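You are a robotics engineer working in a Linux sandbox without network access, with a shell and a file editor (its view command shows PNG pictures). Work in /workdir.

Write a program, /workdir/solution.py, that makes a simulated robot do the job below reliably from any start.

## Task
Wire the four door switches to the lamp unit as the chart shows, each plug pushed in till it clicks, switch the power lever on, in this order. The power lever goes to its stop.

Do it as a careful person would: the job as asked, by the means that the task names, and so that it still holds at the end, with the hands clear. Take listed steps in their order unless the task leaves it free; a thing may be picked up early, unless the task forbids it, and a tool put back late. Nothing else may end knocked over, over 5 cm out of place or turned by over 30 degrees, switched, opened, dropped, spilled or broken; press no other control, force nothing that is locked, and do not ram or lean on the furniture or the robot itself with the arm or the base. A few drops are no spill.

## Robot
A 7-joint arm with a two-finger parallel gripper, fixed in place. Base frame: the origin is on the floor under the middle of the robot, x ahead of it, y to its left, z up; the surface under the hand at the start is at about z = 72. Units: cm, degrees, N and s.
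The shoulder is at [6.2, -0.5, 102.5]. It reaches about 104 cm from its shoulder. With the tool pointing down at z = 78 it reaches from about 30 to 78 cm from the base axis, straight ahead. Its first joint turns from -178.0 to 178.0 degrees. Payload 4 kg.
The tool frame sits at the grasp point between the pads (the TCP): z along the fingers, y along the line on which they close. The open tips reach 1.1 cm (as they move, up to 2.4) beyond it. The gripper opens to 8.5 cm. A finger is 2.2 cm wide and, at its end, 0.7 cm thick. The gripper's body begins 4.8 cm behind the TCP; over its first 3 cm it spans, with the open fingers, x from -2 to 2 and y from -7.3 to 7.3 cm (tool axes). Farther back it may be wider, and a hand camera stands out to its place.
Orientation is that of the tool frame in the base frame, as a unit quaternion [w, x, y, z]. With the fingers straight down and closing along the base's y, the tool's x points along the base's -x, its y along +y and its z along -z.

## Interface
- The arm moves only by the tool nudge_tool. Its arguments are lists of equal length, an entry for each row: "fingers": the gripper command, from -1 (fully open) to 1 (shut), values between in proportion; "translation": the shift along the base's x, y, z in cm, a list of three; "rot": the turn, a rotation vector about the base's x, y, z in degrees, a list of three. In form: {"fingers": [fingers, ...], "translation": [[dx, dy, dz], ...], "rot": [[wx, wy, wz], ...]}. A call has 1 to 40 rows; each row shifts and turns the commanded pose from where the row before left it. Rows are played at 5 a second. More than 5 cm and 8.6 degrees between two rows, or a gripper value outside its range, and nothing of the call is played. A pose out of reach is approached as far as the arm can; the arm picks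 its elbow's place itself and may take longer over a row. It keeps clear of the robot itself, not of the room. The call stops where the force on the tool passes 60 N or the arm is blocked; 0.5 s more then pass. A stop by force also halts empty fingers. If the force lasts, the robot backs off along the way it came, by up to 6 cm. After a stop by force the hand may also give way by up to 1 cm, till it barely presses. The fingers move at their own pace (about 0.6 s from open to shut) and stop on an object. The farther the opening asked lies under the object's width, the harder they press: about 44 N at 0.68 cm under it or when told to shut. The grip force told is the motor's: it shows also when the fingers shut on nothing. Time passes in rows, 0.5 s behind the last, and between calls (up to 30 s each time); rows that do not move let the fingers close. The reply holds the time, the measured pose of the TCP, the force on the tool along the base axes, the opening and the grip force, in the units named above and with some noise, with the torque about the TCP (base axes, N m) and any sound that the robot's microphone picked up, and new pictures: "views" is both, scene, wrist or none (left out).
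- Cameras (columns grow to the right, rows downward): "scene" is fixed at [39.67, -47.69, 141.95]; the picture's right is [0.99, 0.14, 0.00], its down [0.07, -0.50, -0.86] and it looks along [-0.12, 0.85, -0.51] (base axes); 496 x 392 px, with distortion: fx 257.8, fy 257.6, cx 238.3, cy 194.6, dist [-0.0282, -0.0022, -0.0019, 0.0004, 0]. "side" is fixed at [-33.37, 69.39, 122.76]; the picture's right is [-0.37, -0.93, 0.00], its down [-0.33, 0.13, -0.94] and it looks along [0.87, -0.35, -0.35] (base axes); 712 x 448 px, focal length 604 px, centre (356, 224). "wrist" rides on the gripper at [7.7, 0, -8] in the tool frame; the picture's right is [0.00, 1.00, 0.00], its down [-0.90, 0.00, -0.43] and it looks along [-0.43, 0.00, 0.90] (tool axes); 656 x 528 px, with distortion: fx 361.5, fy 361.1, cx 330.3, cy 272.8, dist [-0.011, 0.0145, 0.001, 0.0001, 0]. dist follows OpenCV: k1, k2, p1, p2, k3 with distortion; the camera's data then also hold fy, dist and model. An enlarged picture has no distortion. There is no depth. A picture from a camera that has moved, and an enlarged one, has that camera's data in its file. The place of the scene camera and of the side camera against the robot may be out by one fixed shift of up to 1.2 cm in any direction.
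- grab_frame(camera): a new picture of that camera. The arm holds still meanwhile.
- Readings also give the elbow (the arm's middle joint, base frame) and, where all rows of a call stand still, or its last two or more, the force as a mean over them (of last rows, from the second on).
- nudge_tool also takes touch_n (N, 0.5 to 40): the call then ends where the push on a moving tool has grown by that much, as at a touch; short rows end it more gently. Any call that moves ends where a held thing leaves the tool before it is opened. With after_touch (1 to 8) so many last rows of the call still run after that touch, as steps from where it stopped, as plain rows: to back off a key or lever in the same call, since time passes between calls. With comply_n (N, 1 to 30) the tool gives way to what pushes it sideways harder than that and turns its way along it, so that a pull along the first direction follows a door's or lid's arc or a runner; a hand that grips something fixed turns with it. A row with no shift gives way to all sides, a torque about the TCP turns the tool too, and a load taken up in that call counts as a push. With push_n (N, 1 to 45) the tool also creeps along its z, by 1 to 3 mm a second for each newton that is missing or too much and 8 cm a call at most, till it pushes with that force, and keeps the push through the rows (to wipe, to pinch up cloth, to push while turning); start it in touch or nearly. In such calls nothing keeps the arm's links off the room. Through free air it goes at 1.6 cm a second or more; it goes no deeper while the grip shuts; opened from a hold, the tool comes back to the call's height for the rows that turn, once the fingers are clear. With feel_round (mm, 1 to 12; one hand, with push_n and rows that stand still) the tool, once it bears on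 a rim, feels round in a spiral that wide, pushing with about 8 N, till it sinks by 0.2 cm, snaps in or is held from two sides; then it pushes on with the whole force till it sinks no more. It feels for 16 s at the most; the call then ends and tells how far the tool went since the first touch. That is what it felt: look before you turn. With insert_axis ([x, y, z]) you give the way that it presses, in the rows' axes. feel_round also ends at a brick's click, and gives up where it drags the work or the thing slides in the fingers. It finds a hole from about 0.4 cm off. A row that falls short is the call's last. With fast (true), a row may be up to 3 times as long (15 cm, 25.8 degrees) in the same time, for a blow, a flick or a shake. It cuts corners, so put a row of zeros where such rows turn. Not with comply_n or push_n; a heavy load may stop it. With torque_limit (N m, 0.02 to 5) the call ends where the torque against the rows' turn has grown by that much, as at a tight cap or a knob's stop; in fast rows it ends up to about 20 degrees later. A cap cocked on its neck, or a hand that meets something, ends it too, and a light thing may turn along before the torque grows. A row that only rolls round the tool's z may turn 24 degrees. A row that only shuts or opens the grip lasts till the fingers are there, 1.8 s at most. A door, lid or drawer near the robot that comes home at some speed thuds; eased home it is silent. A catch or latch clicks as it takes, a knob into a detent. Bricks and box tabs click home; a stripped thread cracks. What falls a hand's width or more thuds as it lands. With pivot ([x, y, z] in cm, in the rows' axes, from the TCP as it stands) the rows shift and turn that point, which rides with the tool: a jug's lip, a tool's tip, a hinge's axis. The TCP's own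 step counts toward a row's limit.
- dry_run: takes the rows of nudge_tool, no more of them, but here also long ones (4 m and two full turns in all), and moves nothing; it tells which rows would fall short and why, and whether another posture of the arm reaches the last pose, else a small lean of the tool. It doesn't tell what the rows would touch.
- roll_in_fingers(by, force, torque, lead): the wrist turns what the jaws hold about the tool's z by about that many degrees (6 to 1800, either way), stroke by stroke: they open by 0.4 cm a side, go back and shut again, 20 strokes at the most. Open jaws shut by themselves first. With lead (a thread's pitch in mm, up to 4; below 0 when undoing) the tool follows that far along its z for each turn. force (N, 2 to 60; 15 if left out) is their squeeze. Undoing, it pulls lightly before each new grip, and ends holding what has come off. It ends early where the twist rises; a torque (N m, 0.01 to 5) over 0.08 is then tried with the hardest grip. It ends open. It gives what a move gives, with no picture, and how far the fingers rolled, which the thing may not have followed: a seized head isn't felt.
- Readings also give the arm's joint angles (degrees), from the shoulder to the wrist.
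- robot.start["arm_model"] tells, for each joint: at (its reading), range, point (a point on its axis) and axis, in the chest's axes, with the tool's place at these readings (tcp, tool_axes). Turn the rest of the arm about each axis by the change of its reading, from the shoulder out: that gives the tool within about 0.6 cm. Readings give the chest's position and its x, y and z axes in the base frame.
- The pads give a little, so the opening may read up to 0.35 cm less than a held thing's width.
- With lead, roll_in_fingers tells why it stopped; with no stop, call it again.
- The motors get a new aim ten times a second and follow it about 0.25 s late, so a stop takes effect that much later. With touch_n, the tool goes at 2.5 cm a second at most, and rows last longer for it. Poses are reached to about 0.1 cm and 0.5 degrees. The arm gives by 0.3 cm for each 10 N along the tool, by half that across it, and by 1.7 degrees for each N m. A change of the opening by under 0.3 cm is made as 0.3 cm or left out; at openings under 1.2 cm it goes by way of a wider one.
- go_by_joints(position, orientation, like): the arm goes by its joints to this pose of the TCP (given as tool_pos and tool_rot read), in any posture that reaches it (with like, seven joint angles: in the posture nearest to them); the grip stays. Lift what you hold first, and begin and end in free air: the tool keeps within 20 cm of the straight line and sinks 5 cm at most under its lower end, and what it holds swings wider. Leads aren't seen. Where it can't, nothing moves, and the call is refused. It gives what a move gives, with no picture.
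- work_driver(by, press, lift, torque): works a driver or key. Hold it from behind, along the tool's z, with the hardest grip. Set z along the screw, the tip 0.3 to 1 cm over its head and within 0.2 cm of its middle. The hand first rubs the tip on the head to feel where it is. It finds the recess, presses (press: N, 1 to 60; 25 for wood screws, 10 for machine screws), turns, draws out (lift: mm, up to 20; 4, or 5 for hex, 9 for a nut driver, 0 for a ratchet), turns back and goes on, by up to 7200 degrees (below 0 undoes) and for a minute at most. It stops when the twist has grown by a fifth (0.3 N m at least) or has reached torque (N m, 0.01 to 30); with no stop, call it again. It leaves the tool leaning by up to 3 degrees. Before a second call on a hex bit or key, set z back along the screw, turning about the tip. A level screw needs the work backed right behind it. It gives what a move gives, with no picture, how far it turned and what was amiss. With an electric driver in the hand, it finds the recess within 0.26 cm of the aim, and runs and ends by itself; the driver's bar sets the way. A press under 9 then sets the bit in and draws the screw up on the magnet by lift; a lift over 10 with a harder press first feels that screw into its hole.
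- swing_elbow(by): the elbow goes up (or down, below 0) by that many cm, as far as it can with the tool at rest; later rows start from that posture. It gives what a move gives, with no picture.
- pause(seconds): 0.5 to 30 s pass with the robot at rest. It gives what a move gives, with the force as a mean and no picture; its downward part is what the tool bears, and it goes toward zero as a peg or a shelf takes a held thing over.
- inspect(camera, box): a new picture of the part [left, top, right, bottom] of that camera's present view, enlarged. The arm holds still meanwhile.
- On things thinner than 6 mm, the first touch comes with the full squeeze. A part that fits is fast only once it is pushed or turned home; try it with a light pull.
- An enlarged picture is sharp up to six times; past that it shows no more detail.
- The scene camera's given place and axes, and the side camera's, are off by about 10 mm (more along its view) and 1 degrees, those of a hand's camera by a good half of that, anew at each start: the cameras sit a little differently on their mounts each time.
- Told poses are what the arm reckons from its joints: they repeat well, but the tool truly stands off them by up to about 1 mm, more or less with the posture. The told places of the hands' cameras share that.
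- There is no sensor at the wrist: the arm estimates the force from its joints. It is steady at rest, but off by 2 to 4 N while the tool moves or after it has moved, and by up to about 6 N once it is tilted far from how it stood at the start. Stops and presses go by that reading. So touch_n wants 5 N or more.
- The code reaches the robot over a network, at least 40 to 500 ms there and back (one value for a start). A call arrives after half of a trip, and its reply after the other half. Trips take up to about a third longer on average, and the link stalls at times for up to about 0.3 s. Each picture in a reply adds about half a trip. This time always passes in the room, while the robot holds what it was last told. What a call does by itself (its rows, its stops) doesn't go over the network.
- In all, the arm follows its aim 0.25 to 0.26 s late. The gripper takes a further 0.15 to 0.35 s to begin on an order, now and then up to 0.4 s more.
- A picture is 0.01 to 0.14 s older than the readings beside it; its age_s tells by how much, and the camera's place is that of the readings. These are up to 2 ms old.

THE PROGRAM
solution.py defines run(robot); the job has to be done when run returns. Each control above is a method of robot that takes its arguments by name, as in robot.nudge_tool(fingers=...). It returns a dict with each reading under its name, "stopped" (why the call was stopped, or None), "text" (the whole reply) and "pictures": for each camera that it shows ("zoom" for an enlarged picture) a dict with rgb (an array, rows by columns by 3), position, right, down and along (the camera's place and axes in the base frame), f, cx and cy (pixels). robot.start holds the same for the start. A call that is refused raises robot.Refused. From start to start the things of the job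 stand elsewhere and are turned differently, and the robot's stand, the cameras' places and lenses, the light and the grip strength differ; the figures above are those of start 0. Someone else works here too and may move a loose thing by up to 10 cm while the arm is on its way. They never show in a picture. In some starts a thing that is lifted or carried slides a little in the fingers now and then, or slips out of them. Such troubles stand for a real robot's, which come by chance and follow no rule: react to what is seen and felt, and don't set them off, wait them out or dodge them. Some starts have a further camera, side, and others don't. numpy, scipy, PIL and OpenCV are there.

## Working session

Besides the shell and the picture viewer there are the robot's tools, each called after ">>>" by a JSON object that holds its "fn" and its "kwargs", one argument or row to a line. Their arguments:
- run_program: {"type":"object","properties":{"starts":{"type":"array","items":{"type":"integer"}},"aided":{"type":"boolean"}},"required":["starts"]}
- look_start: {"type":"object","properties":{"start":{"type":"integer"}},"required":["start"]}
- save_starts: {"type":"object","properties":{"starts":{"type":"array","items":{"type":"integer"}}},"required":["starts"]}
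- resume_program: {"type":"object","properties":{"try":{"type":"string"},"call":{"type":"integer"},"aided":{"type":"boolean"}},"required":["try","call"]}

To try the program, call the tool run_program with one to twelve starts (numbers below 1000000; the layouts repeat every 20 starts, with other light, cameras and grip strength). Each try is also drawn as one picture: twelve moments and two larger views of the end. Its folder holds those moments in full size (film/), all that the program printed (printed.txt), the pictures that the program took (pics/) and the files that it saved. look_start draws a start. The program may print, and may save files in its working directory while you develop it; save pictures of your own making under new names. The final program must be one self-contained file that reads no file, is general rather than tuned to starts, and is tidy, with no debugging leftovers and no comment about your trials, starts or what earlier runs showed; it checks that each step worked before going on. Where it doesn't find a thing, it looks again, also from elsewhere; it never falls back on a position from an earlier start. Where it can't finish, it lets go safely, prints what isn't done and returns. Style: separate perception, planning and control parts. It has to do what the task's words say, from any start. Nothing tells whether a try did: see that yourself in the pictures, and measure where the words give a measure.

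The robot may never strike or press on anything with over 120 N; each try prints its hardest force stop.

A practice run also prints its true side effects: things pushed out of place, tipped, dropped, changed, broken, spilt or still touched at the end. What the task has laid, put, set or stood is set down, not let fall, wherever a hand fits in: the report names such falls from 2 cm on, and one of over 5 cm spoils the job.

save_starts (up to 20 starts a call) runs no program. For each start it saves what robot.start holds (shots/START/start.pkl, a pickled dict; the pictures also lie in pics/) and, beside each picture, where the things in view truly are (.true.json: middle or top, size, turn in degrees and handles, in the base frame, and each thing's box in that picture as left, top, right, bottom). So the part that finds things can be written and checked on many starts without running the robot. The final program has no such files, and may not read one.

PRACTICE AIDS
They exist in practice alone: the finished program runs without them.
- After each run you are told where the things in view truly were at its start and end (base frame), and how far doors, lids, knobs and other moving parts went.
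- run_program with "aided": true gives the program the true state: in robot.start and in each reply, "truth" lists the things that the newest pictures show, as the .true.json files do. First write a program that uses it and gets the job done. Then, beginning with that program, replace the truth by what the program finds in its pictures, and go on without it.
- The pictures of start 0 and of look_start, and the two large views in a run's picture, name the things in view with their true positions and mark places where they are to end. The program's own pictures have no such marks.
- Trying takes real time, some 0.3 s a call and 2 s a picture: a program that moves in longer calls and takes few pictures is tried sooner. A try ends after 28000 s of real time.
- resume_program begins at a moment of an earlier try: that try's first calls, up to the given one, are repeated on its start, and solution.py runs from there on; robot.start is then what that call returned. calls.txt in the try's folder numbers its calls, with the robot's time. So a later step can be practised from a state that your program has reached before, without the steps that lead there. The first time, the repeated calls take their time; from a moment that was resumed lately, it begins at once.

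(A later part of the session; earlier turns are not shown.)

View /workdir/dev/m0.png

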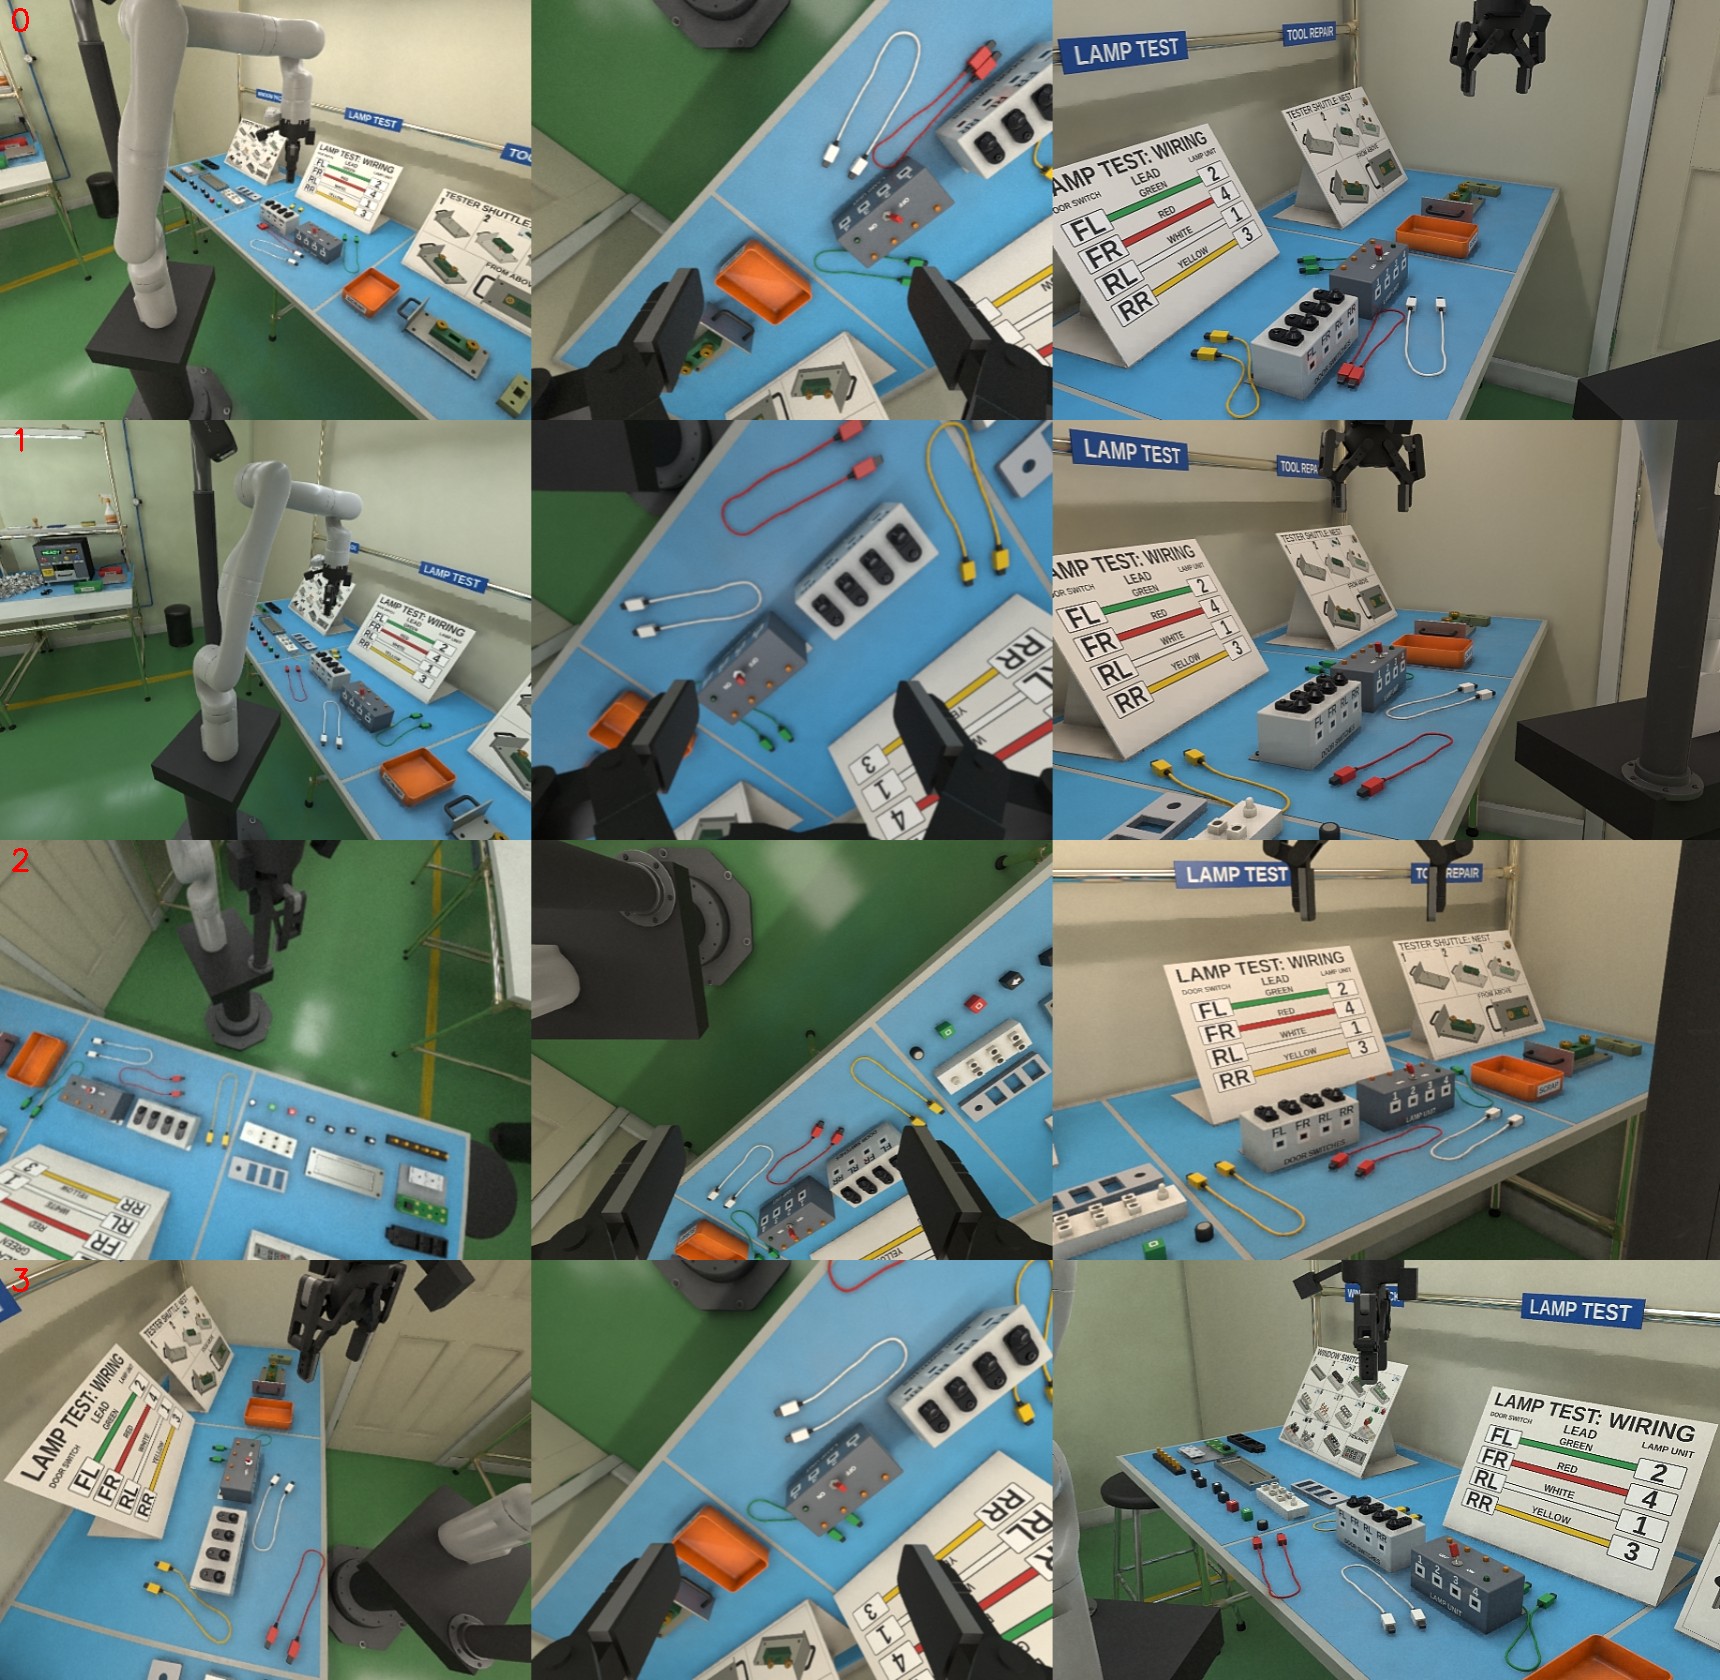

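View /workdir/dev/m1.png

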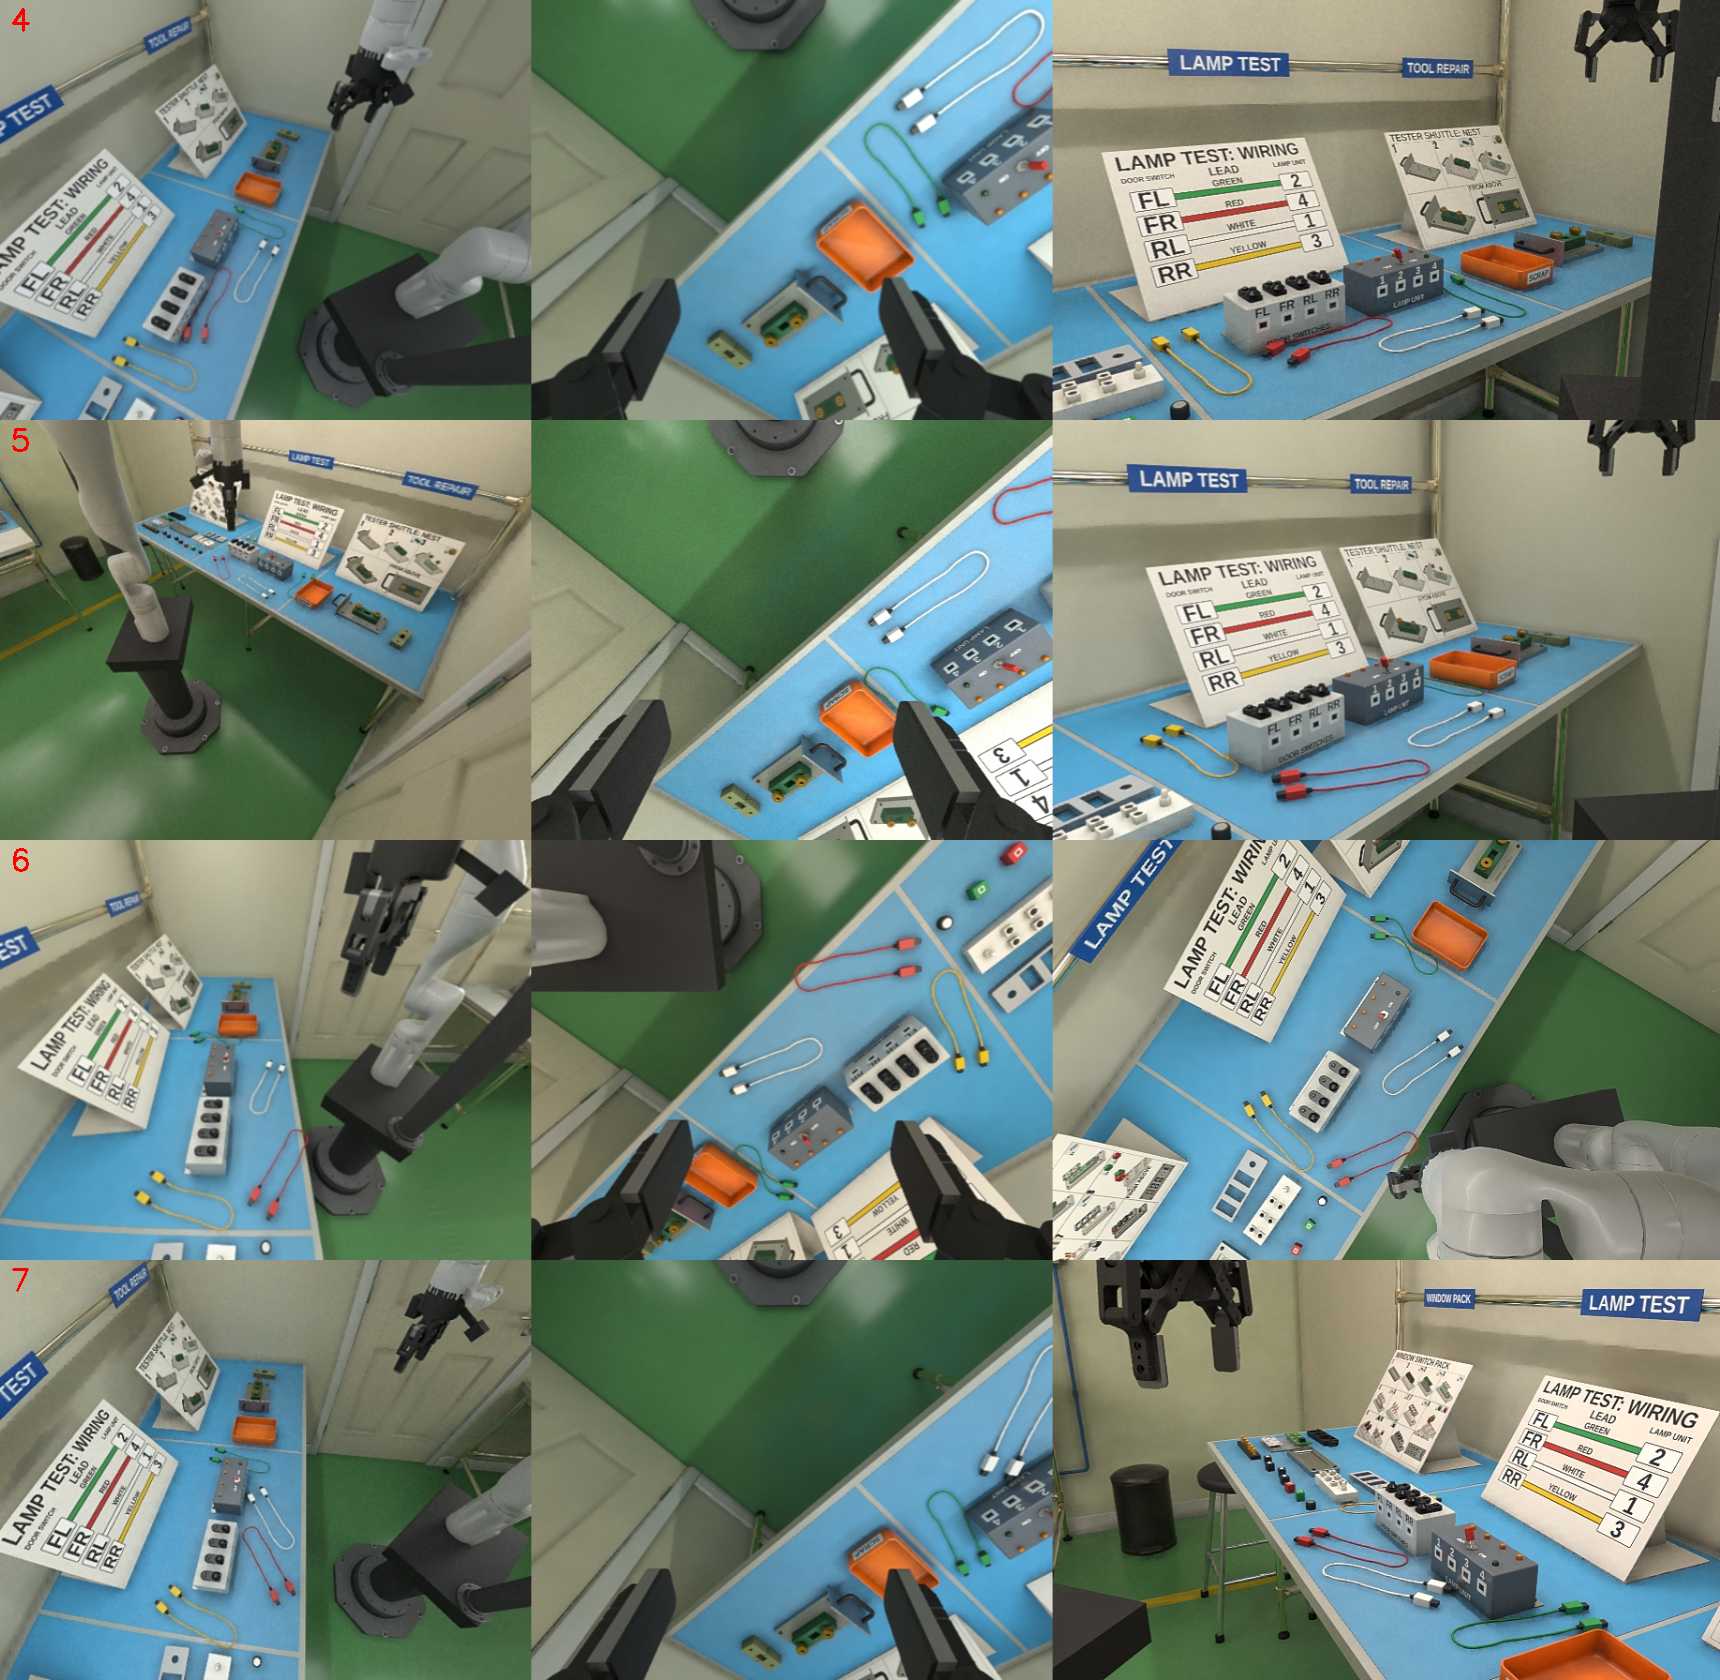

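View /workdir/dev/m2.png

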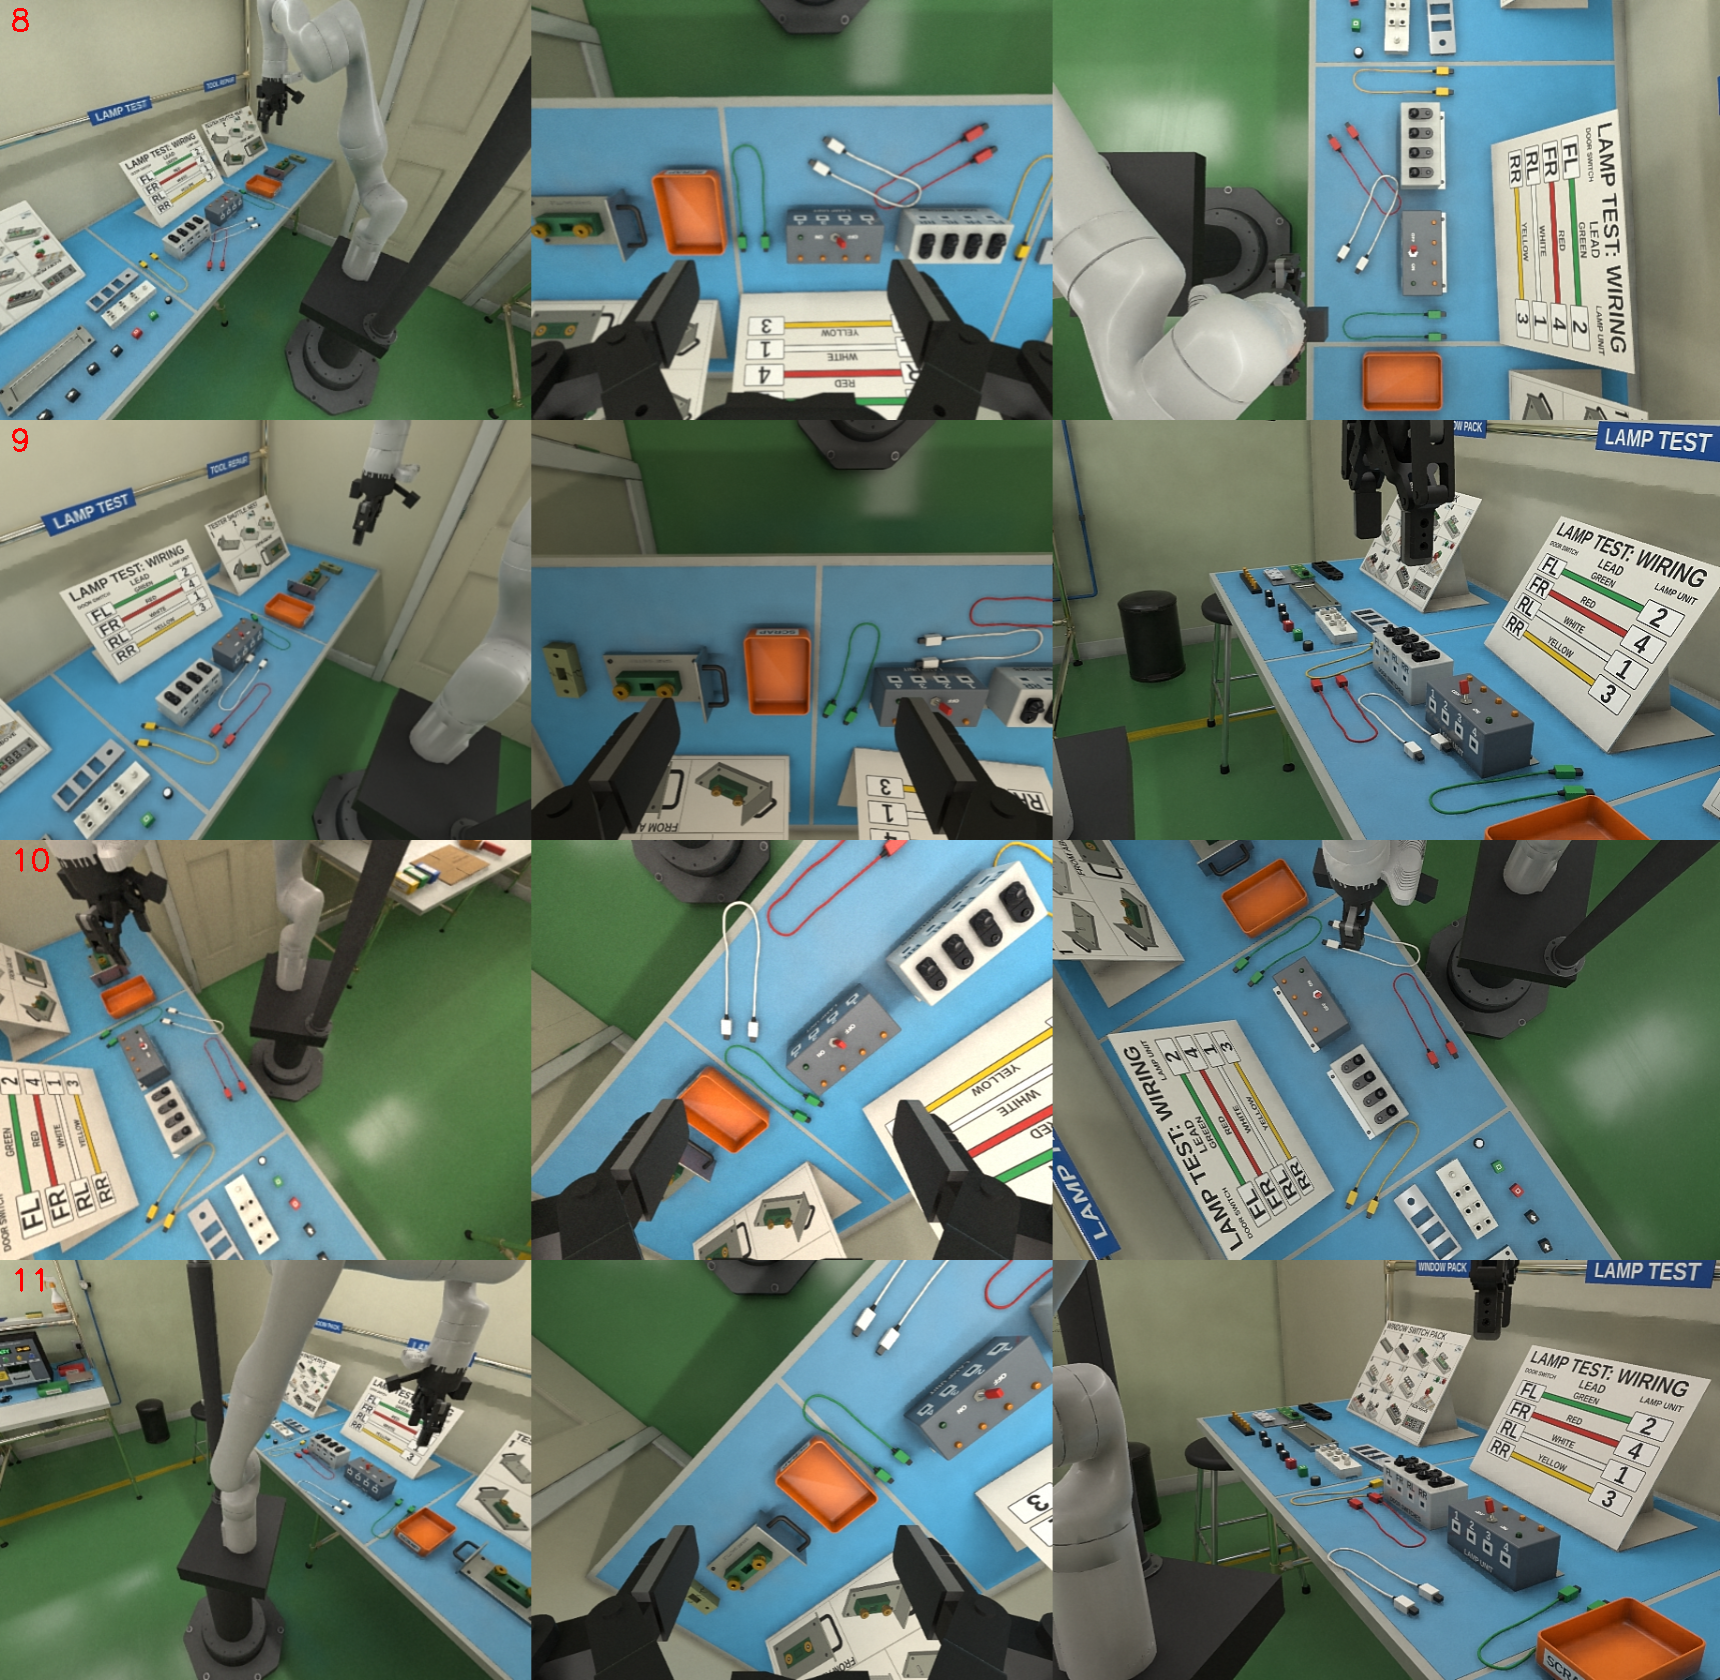

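View /workdir/dev/m3.png

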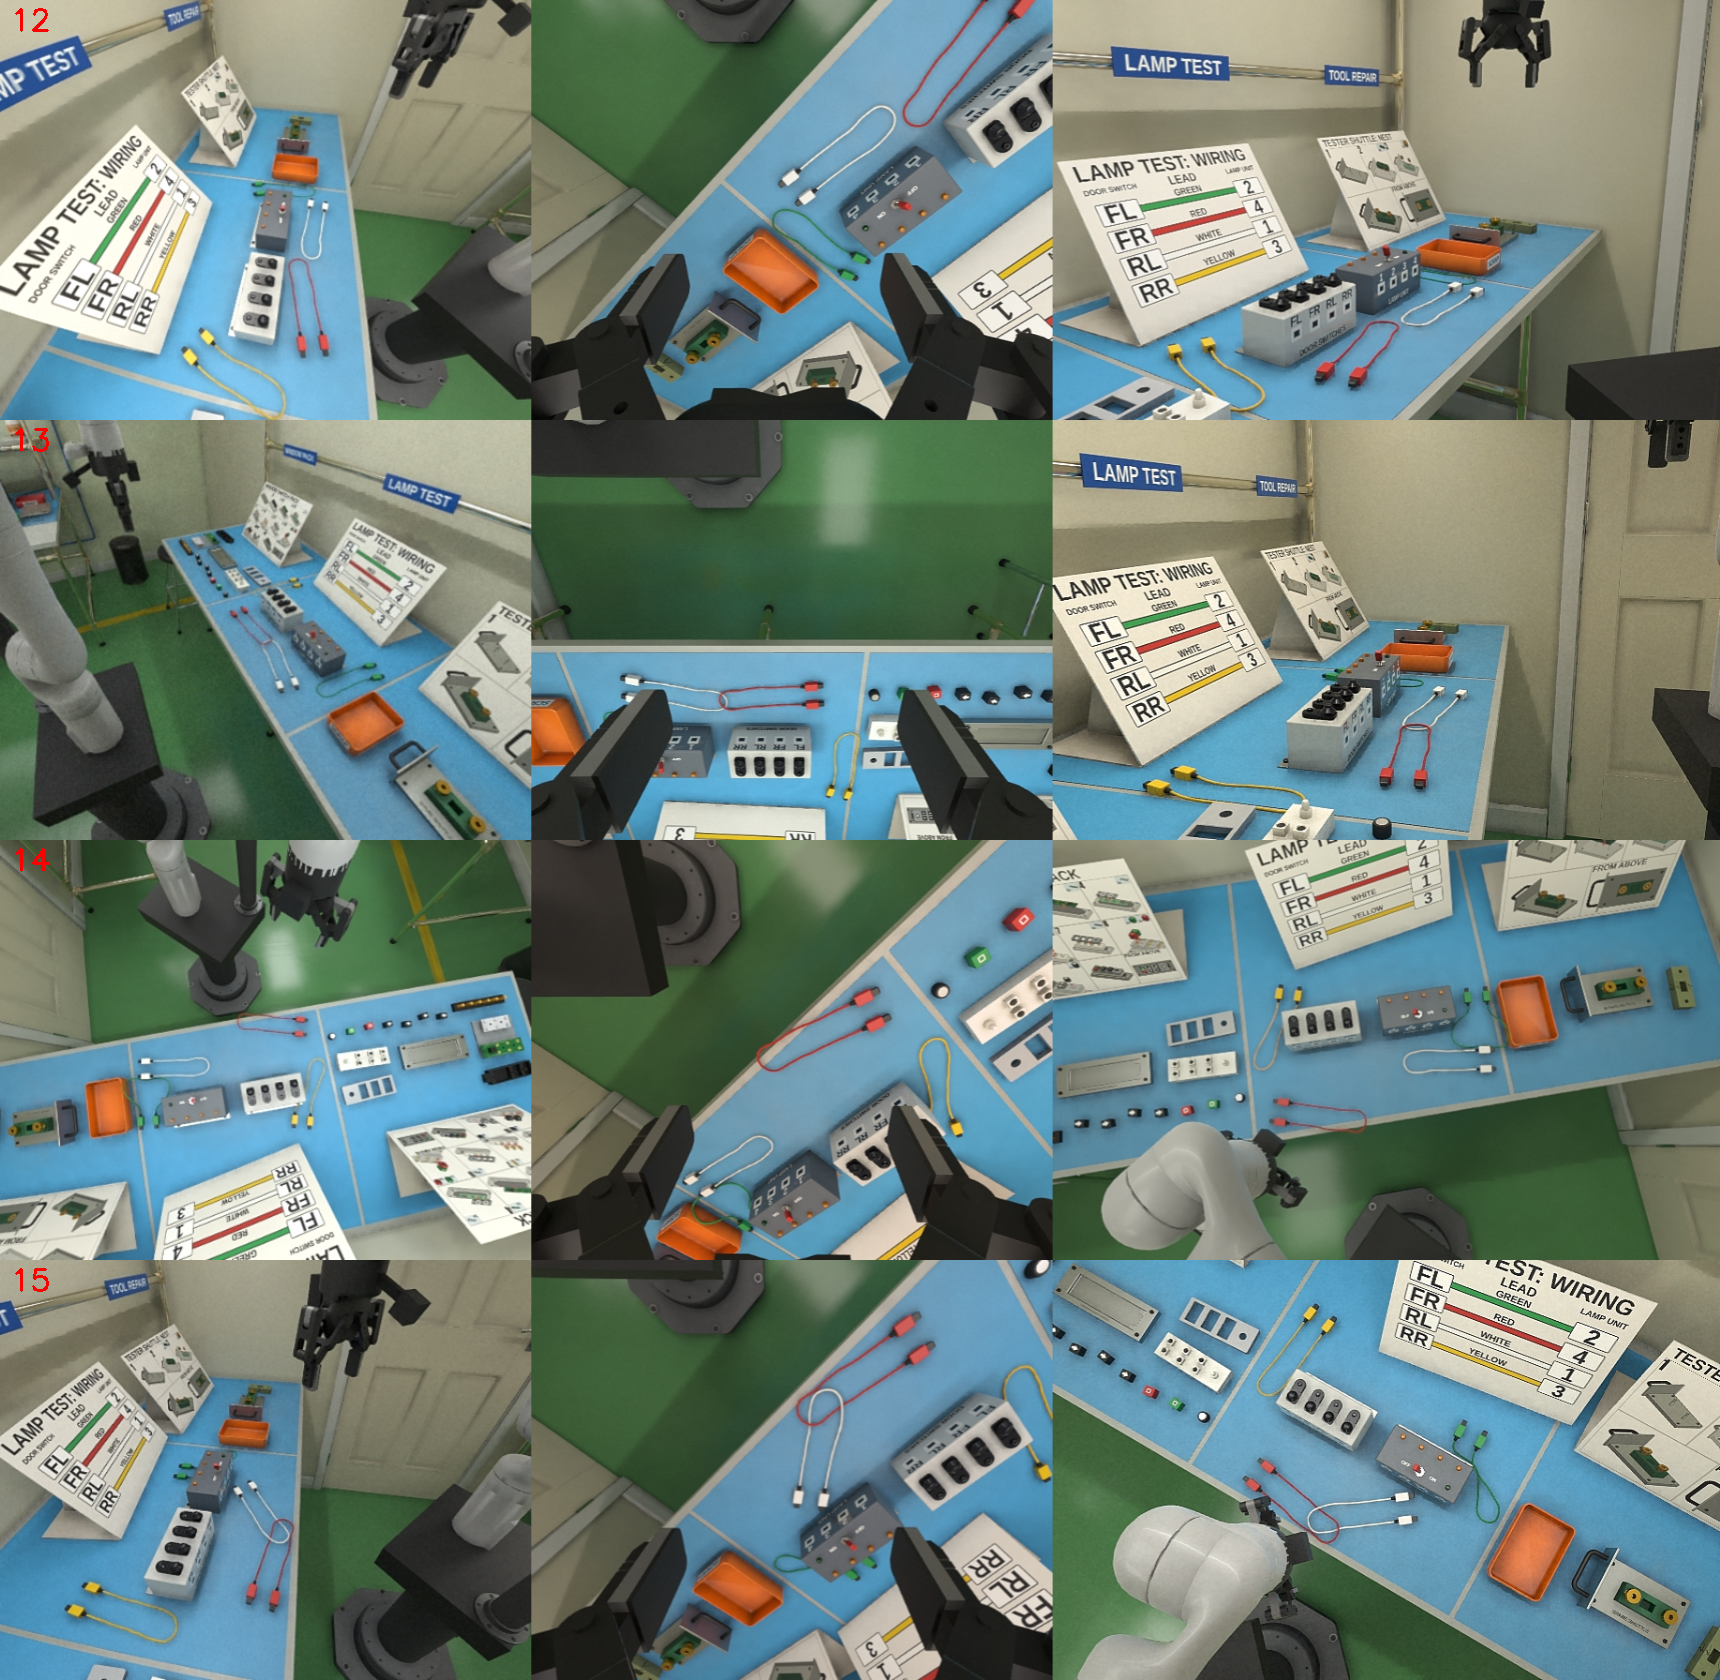

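View /workdir/dev/m4.png

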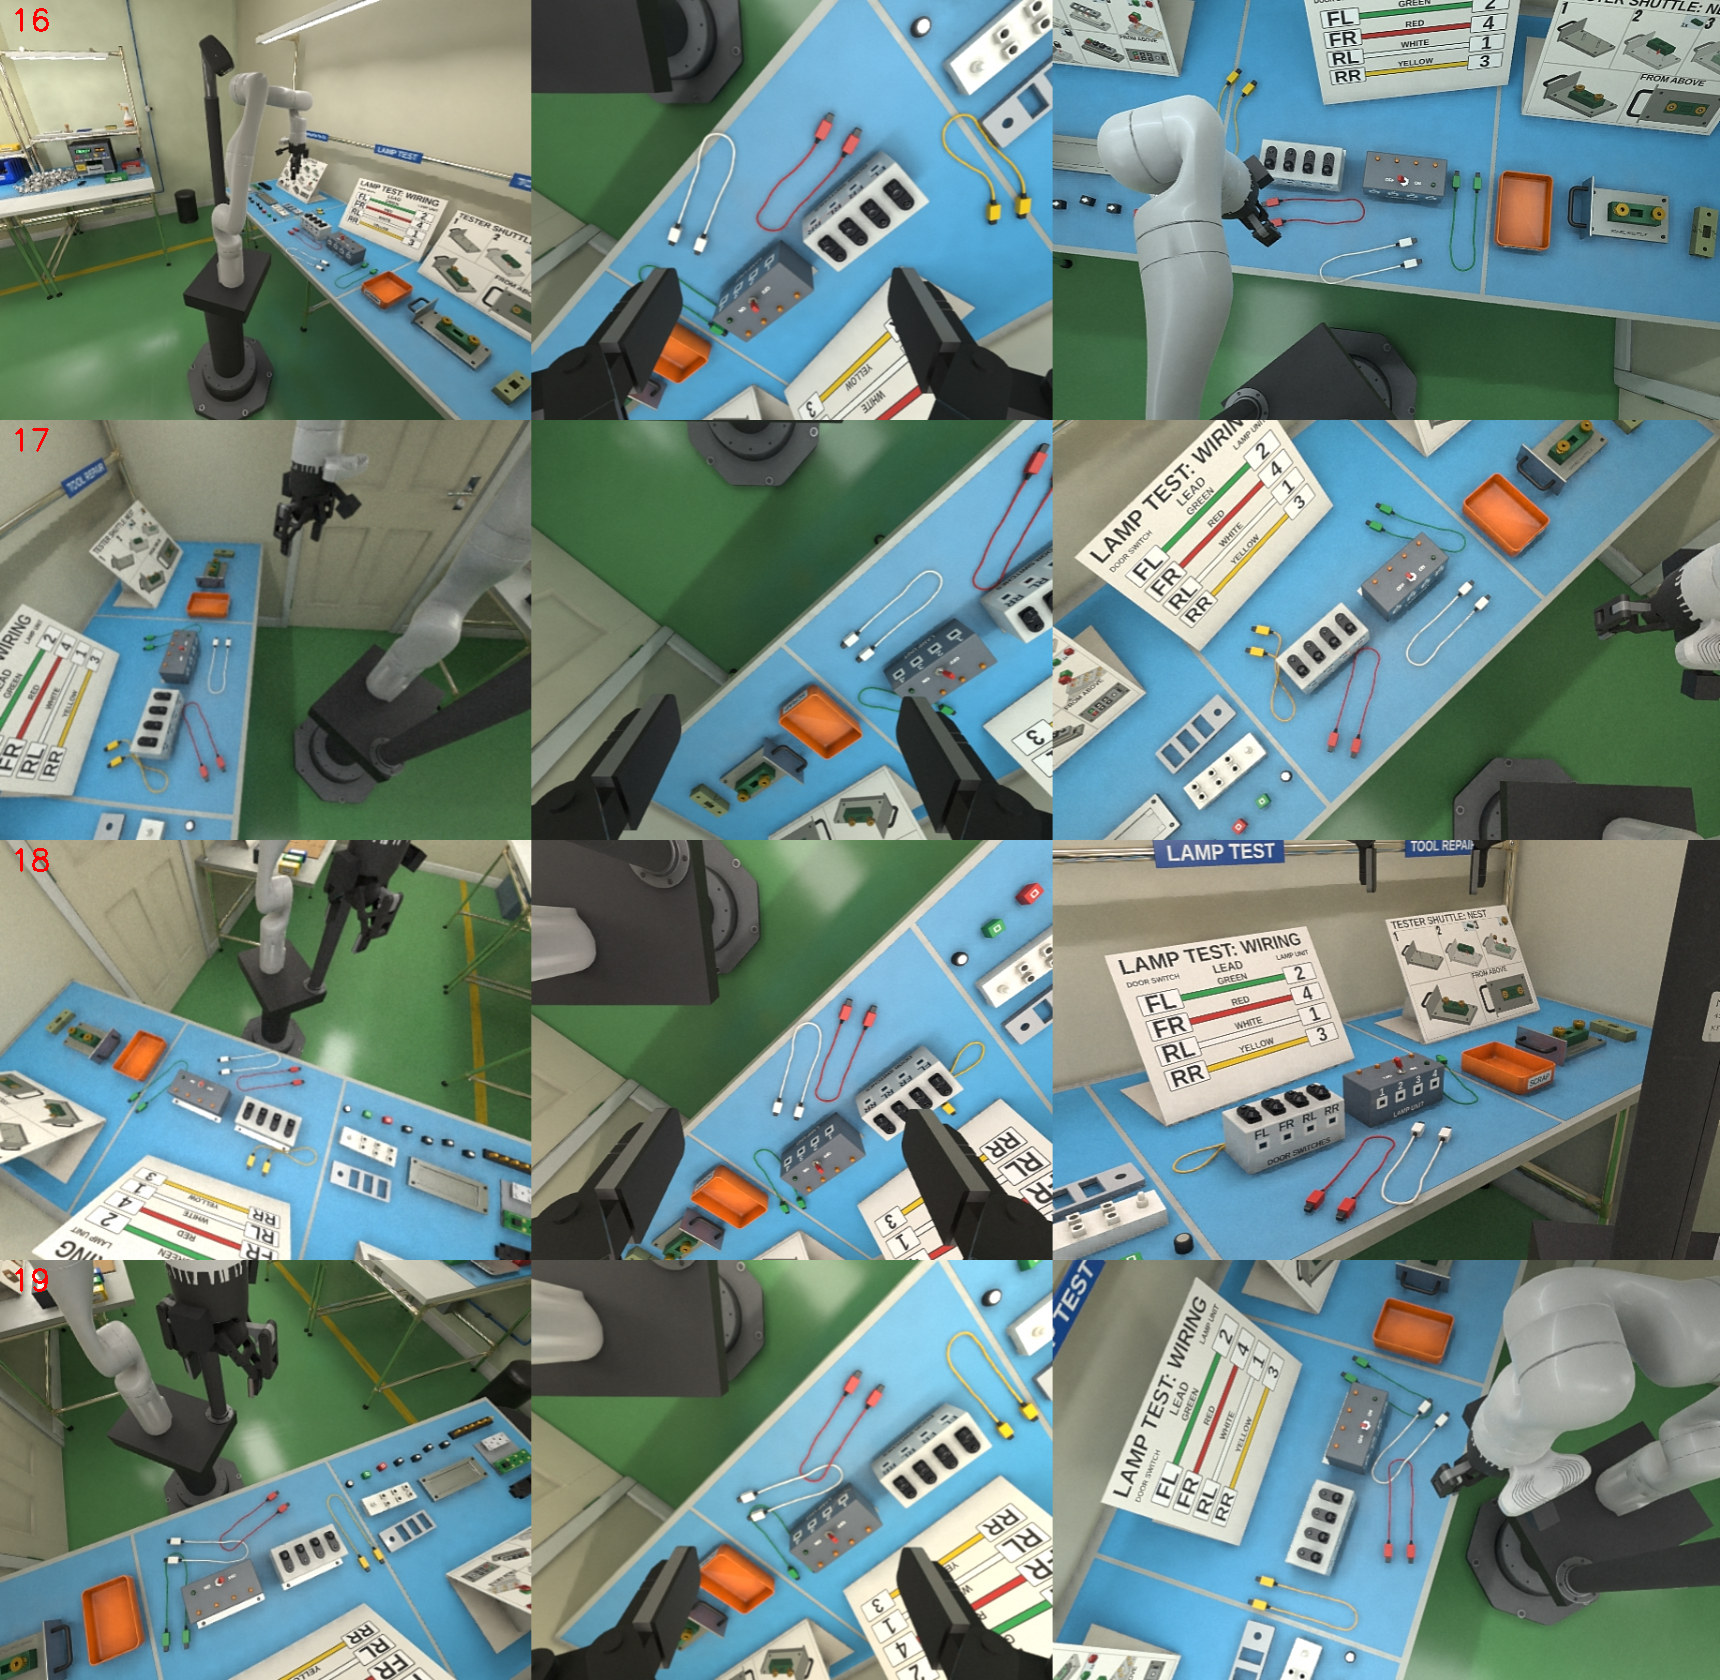

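```bash
cd /workdir; cat > dev/truth.py <<'E'
import json, numpy as np
def truth(i):
    out={}
    for c in ['scene','wrist','side']:
        try: t=json.load(open(f'/workdir/shots/{i}/pics/000_{c}.true.json'))['things']
        except: continue
        for x in t: out[(x['name'],tuple(x['centre']))]=x
    return list(out.values())
if __name__=='__main__':
  for i in range(20):
    T=truth(i)
    L=[x for x in T if x['name']=='power lever']
    if not L: print(i,'nolever'); continue
    L=L[0]; a=np.array(L['axis'][:2]); p=np.array(L['pivot'][:2]); u=np.array([a[1],-a[0]])
    yaw=np.degrees(np.arctan2(a[1],a[0]))
    s=f"{i:2d} lever {L['pivot']} ax {yaw:.0f} r{np.linalg.norm(p-[6,0]):.0f} | "
    for x in T:
        if 'plug' in x['name']:
            d=np.array(x['centre'][:2])-p
            s+=f"{x['name'][0]}({d@u:.0f},{d@a:.0f},{(x['yaw']+90-yaw+180)%360-180:.0f},r{np.linalg.norm(np.array(x['centre'][:2])-[6,0]):.0f}{'' if x['tilt']==90 and x['centre'][2]==72.6 else '!'+str((x['tilt'],x['centre'][2]))}) "
    print(s)
    print('   ',set(x['name'] for x in T)-{'power lever'}-{f'{c} {k}' for c in ['red','green','white','yellow'] for k in ['plug','test lead']}) if 0 else None
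E
python3 dev/truth.py
```

```text
 0 lever [51.1, 36.9, 79.4] ax 45 r58 | g(2,16,36,r75) g(6,19,36,r78) r(-24,-7,97,r54) r(-24,-5,97,r56) w(-1,-7,-76,r52) w(1,-11,-69,r47) y(-28,16,16,r78) y(-24,18,16,r78) 
 1 lever [40.5, 33.4, 79.4] ax 45 r48 | g(8,18,-11,r66) g(13,17,-11,r66) r(-33,-11,72,r49) r(-32,-7,72,r51) w(9,-14,-125,r35) w(6,-18,-125,r31) y(-38,16,-24,r74) y(-33,14,-24,r70) 
 2 lever [58.1, 36.9, 79.4] ax 45 r64 | g(19,13,-13,r81) g(23,12,-13,r82) r(-19,-11,112,r53) r(-21,-7,112,r57) w(11,-9,-82,r58) w(12,-14,-82,r54) y(-40,2,9,r71) y(-35,3,9,r70) 
 3 lever [51.1, 29.8, 79.4] ax 45 r54 | g(4,11,5,r66) g(9,12,5,r68) r(-38,-15,71,r46) r(-36,-11,71,r49) w(0,-8,-114,r47) w(-2,-12,-114,r42) y(-32,15,-6,r72) y(-27,15,-6,r70) 
 4 lever [44.0, 44.0, 79.4] ax 45 r58 | g(11,3,-17,r61) g(15,1,-17,r60) r(-26,-8,112,r58) r(-28,-4,112,r63) w(6,-12,-98,r46) w(5,-17,-98,r41) y(-39,9,5,r80) y(-35,9,5,r78) 
 5 lever [54.6, 40.4, 79.4] ax 45 r63 | g(13,9,22,r75) r(-32,-10,58,r59) r(-30,-6,58,r61) w(10,-13,-96,r53) w(10,-17,-96,r48) y(-35,20,14,r88) y(-31,21,14,r88) 
 6 lever [44.0, 36.9, 79.4] ax 45 r53 | g(17,13,32,r68) g(21,15,32,r72) r(-38,-13,56,r55) r(-35,-9,56,r56) w(5,-15,-112,r39) w(3,-19,-112,r34) y(-36,15,-26,r77) y(-31,13,-26,r73) 
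 7 lever [58.1, 44.0, 79.4] ax 45 r68 | g(12,11,-12,r80) g(16,10,-12,r81) r(-27,-18,125,r54) r(-30,-14,125,r59) w(-2,-4,-55,r64) w(1,-8,-55,r60) y(-36,14,-29,r87) y(-32,12,-29,r84) 
 8 lever [62.2, 0.0, 79.4] ax 0 r56 | g(13,5,0,r63) g(18,5,0,r64) r(-24,-17,124,r46) r(-26,-13,124,r51) w(3,-11,-122,r46) w(0,-15,-122,r42) y(-39,8,-1,r75) y(-35,8,-2,r72) 
 9 lever [62.2, 0.0, 79.4] ax 0 r56 | g(12,9,-24,r67) g(16,7,-24,r66) r(-26,-15,88,r49) r(-26,-10,88,r53) w(-1,-3,-85,r53) w(-0,-8,-85,r48) y(-39,3,28,r71) y(-35,5,28,r71) 
10 lever [44.0, 36.9, 79.4] ax 45 r53 | g(12,9,14,r64) g(17,11,14,r66) r(-25,-18,84,r42) r(-24,-13,84,r46) w(10,-9,-50,r46) w(13,-12,-50,r43) y(-42,15,34,r79) y(-39,17,34,r80) 
11 lever [44.0, 36.9, 79.4] ax 45 r53 | g(13,4,8,r58) g(18,5,8,r60) r(-30,-9,98,r53) r(-30,-4,98,r57) w(4,-13,-79,r40) w(5,-18,-79,r36) y(-37,-0,13,r64) 
12 lever [51.1, 36.9, 79.4] ax 45 r58 | g(12,9,19,r69) g(16,10,19,r72) r(-29,-13,103,r51) r(-30,-8,103,r55) w(11,-9,-96,r52) w(11,-13,-96,r48) y(-36,14,-28,r78) y(-32,12,-29,r74) 
13 lever [67.2, 0.0, 79.4] ax 0 r61 | g(12,14,-16,r76) g(16,13,-16,r76) r(-31,-13,95,r57) r(-31,-9,95,r61) w(7,-10,-103,r51) w(6,-15,-103,r47) y(-40,20,-13,r91) y(-36,19,-13,r88) 
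14 lever [54.6, 40.4, 79.4] ax 45 r63 | g(13,5,-5,r70) g(18,4,-5,r71) r(-36,-18,73,r54) r(-34,-14,73,r57) w(15,-9,-98,r58) w(15,-14,-98,r53) y(-32,13,-16,r80) y(-27,12,-16,r78) 
15 lever [54.6, 40.4, 79.4] ax 45 r63 | g(3,13,2,r76) g(7,13,2,r77) r(-28,-18,81,r50) r(-28,-13,82,r54) w(-0,-5,-53,r58) w(3,-9,-53,r55) y(-36,19,-6,r87) y(-32,19,-6,r85) 
16 lever [47.5, 33.4, 79.4] ax 45 r53 | g(11,3,2,r59) g(16,4,2,r61) r(-27,-11,108,r47) r(-28,-7,108,r52) w(2,-12,-70,r42) w(4,-16,-70,r38) y(-41,22,-31,r82) y(-37,19,-31,r79) 
17 lever [54.6, 40.4, 79.4] ax 45 r63 | g(4,16,19,r79) g(9,17,19,r82) r(-31,-16,122,r53) r(-33,-12,122,r57) w(9,-8,-88,r57) w(9,-13,-88,r52) y(-33,12,36,r79) y(-29,15,36,r81) 
18 lever [47.5, 40.4, 79.4] ax 45 r58 | g(17,13,-23,r73) g(21,11,-23,r72) r(-25,-18,120,r47) r(-27,-14,120,r51) w(-3,-8,-59,r50) w(-0,-12,-59,r46) y(-26,14,1,r76) y(-21,14,1,r75) 
19 lever [40.5, 40.4, 79.4] ax 45 r53 | g(12,8,-14,r62) g(16,7,-14,r61) r(-21,-16,106,r45) r(-23,-12,105,r49) w(11,-10,-112,r43!(91, 72.7)) w(9,-14,-113,r39) y(-40,10,3,r77) y(-36,10,3,r74) 
```

```bash
cd /workdir; cat > solution.py <<'E'
import numpy as np, pickle, time
from scipy.spatial.transform import Rotation as Rot

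def rot_of(q): return Rot.from_quat([q[1],q[2],q[3],q[0]])
class Arm:
    def __init__(s,robot):
        s.r=robot; s.last=robot.start; s.p=np.array(s.last['tool_pos']); s.R=rot_of(s.last['tool_rot']); s.f=-1; s.n=0
    def go(s,p,R=None,f=None,**kw):
        R=s.R if R is None else R
        if f is not None: s.f=f
        d=np.array(p)-s.p; w=np.degrees((R*s.R.inv()).as_rotvec())
        n=int(max(1,np.ceil(np.linalg.norm(d)/4),np.ceil(np.linalg.norm(w)/8)))
        t=time.time()
        o=s.r.nudge_tool(fingers=[s.f]*n,translation=[(d/n).tolist()]*n,rot=[(w/n).tolist()]*n,**kw)
        s.p=np.array(p,float); s.R=R; s.last=o
        print('go',np.round(p,2),round(time.time()-t,1),o['text'])
        s.save(o)
        return o
    def save(s,o):
        pickle.dump(o,open(f'o{s.n:02d}.pkl','wb')); s.n+=1
def pose(yaw,pitch=0):
    # yaw: direction of -x_tool (camera behind); pitch: fingers lean forward
    return Rot.from_euler('z',yaw,degrees=True)*Rot.from_euler('y',180-pitch,degrees=True)
def run(robot):
    a=Arm(robot)
    T=robot.start['truth']
    L=[x for x in T if x['name']=='power lever'][0]
    ax=np.array(L['axis']); ax/=np.linalg.norm(ax); u=np.array([ax[1],-ax[0],0]); P=np.array(L['pivot']); P[2]=72
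    yaw=np.degrees(np.arctan2(ax[1],ax[0])); z=np.array([0,0,1.])
    W=lambda x,y,h:P+u*x+ax*y+z*h
    a.go(W(-10,-10,36),pose(yaw),views='wrist')
    a.go(W(-10,-15,25),pose(yaw,25),views='wrist')
    a.go(W(0,-12,14),pose(yaw,20),views='wrist')
    o=robot.inspect(camera='wrist',box=[200,130,460,340]); a.save(o); print(o['text'],{k:v for k,v in o['pictures']['zoom'].items() if k!='rgb'},o['pictures']['zoom']['rgb'].shape)
    a.go(W(0,-8,8),pose(yaw,0),views='both')
    a.go(W(0,-10,6),pose(yaw,30),views='wrist')
    a.go(W(0,-12,14),pose(yaw,20))
    a.go(W(-19,-12,14),pose(yaw,20),views='wrist')
    a.go(W(-19,-10,8),pose(yaw,30),views='wrist')
    a.go(W(-19,-10,18),pose(yaw,0),views='wrist')
    a.go(W(-19,2,18),pose(yaw,0),views='wrist')
    a.go(W(0,2,18),pose(yaw,0),views='wrist')
    p=[x for x in T if x['name']=='white plug'][1]
    c=np.array(p['centre']); 
    for d in (p['yaw']+90,):
        a.go(c+z*18,pose(d),views='wrist')
        a.go(c+z*4,pose(d),views='wrist')
        o=robot.inspect(camera='wrist',box=[250,180,410,340]); a.save(o)
    d=p['yaw']+180
    a.go(c+z*4,pose(d,10),views='wrist')
    o=robot.inspect(camera='wrist',box=[250,180,410,340]); a.save(o)
    a.go(c+z*20,pose(yaw))
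E
```

```text
(no output)
```

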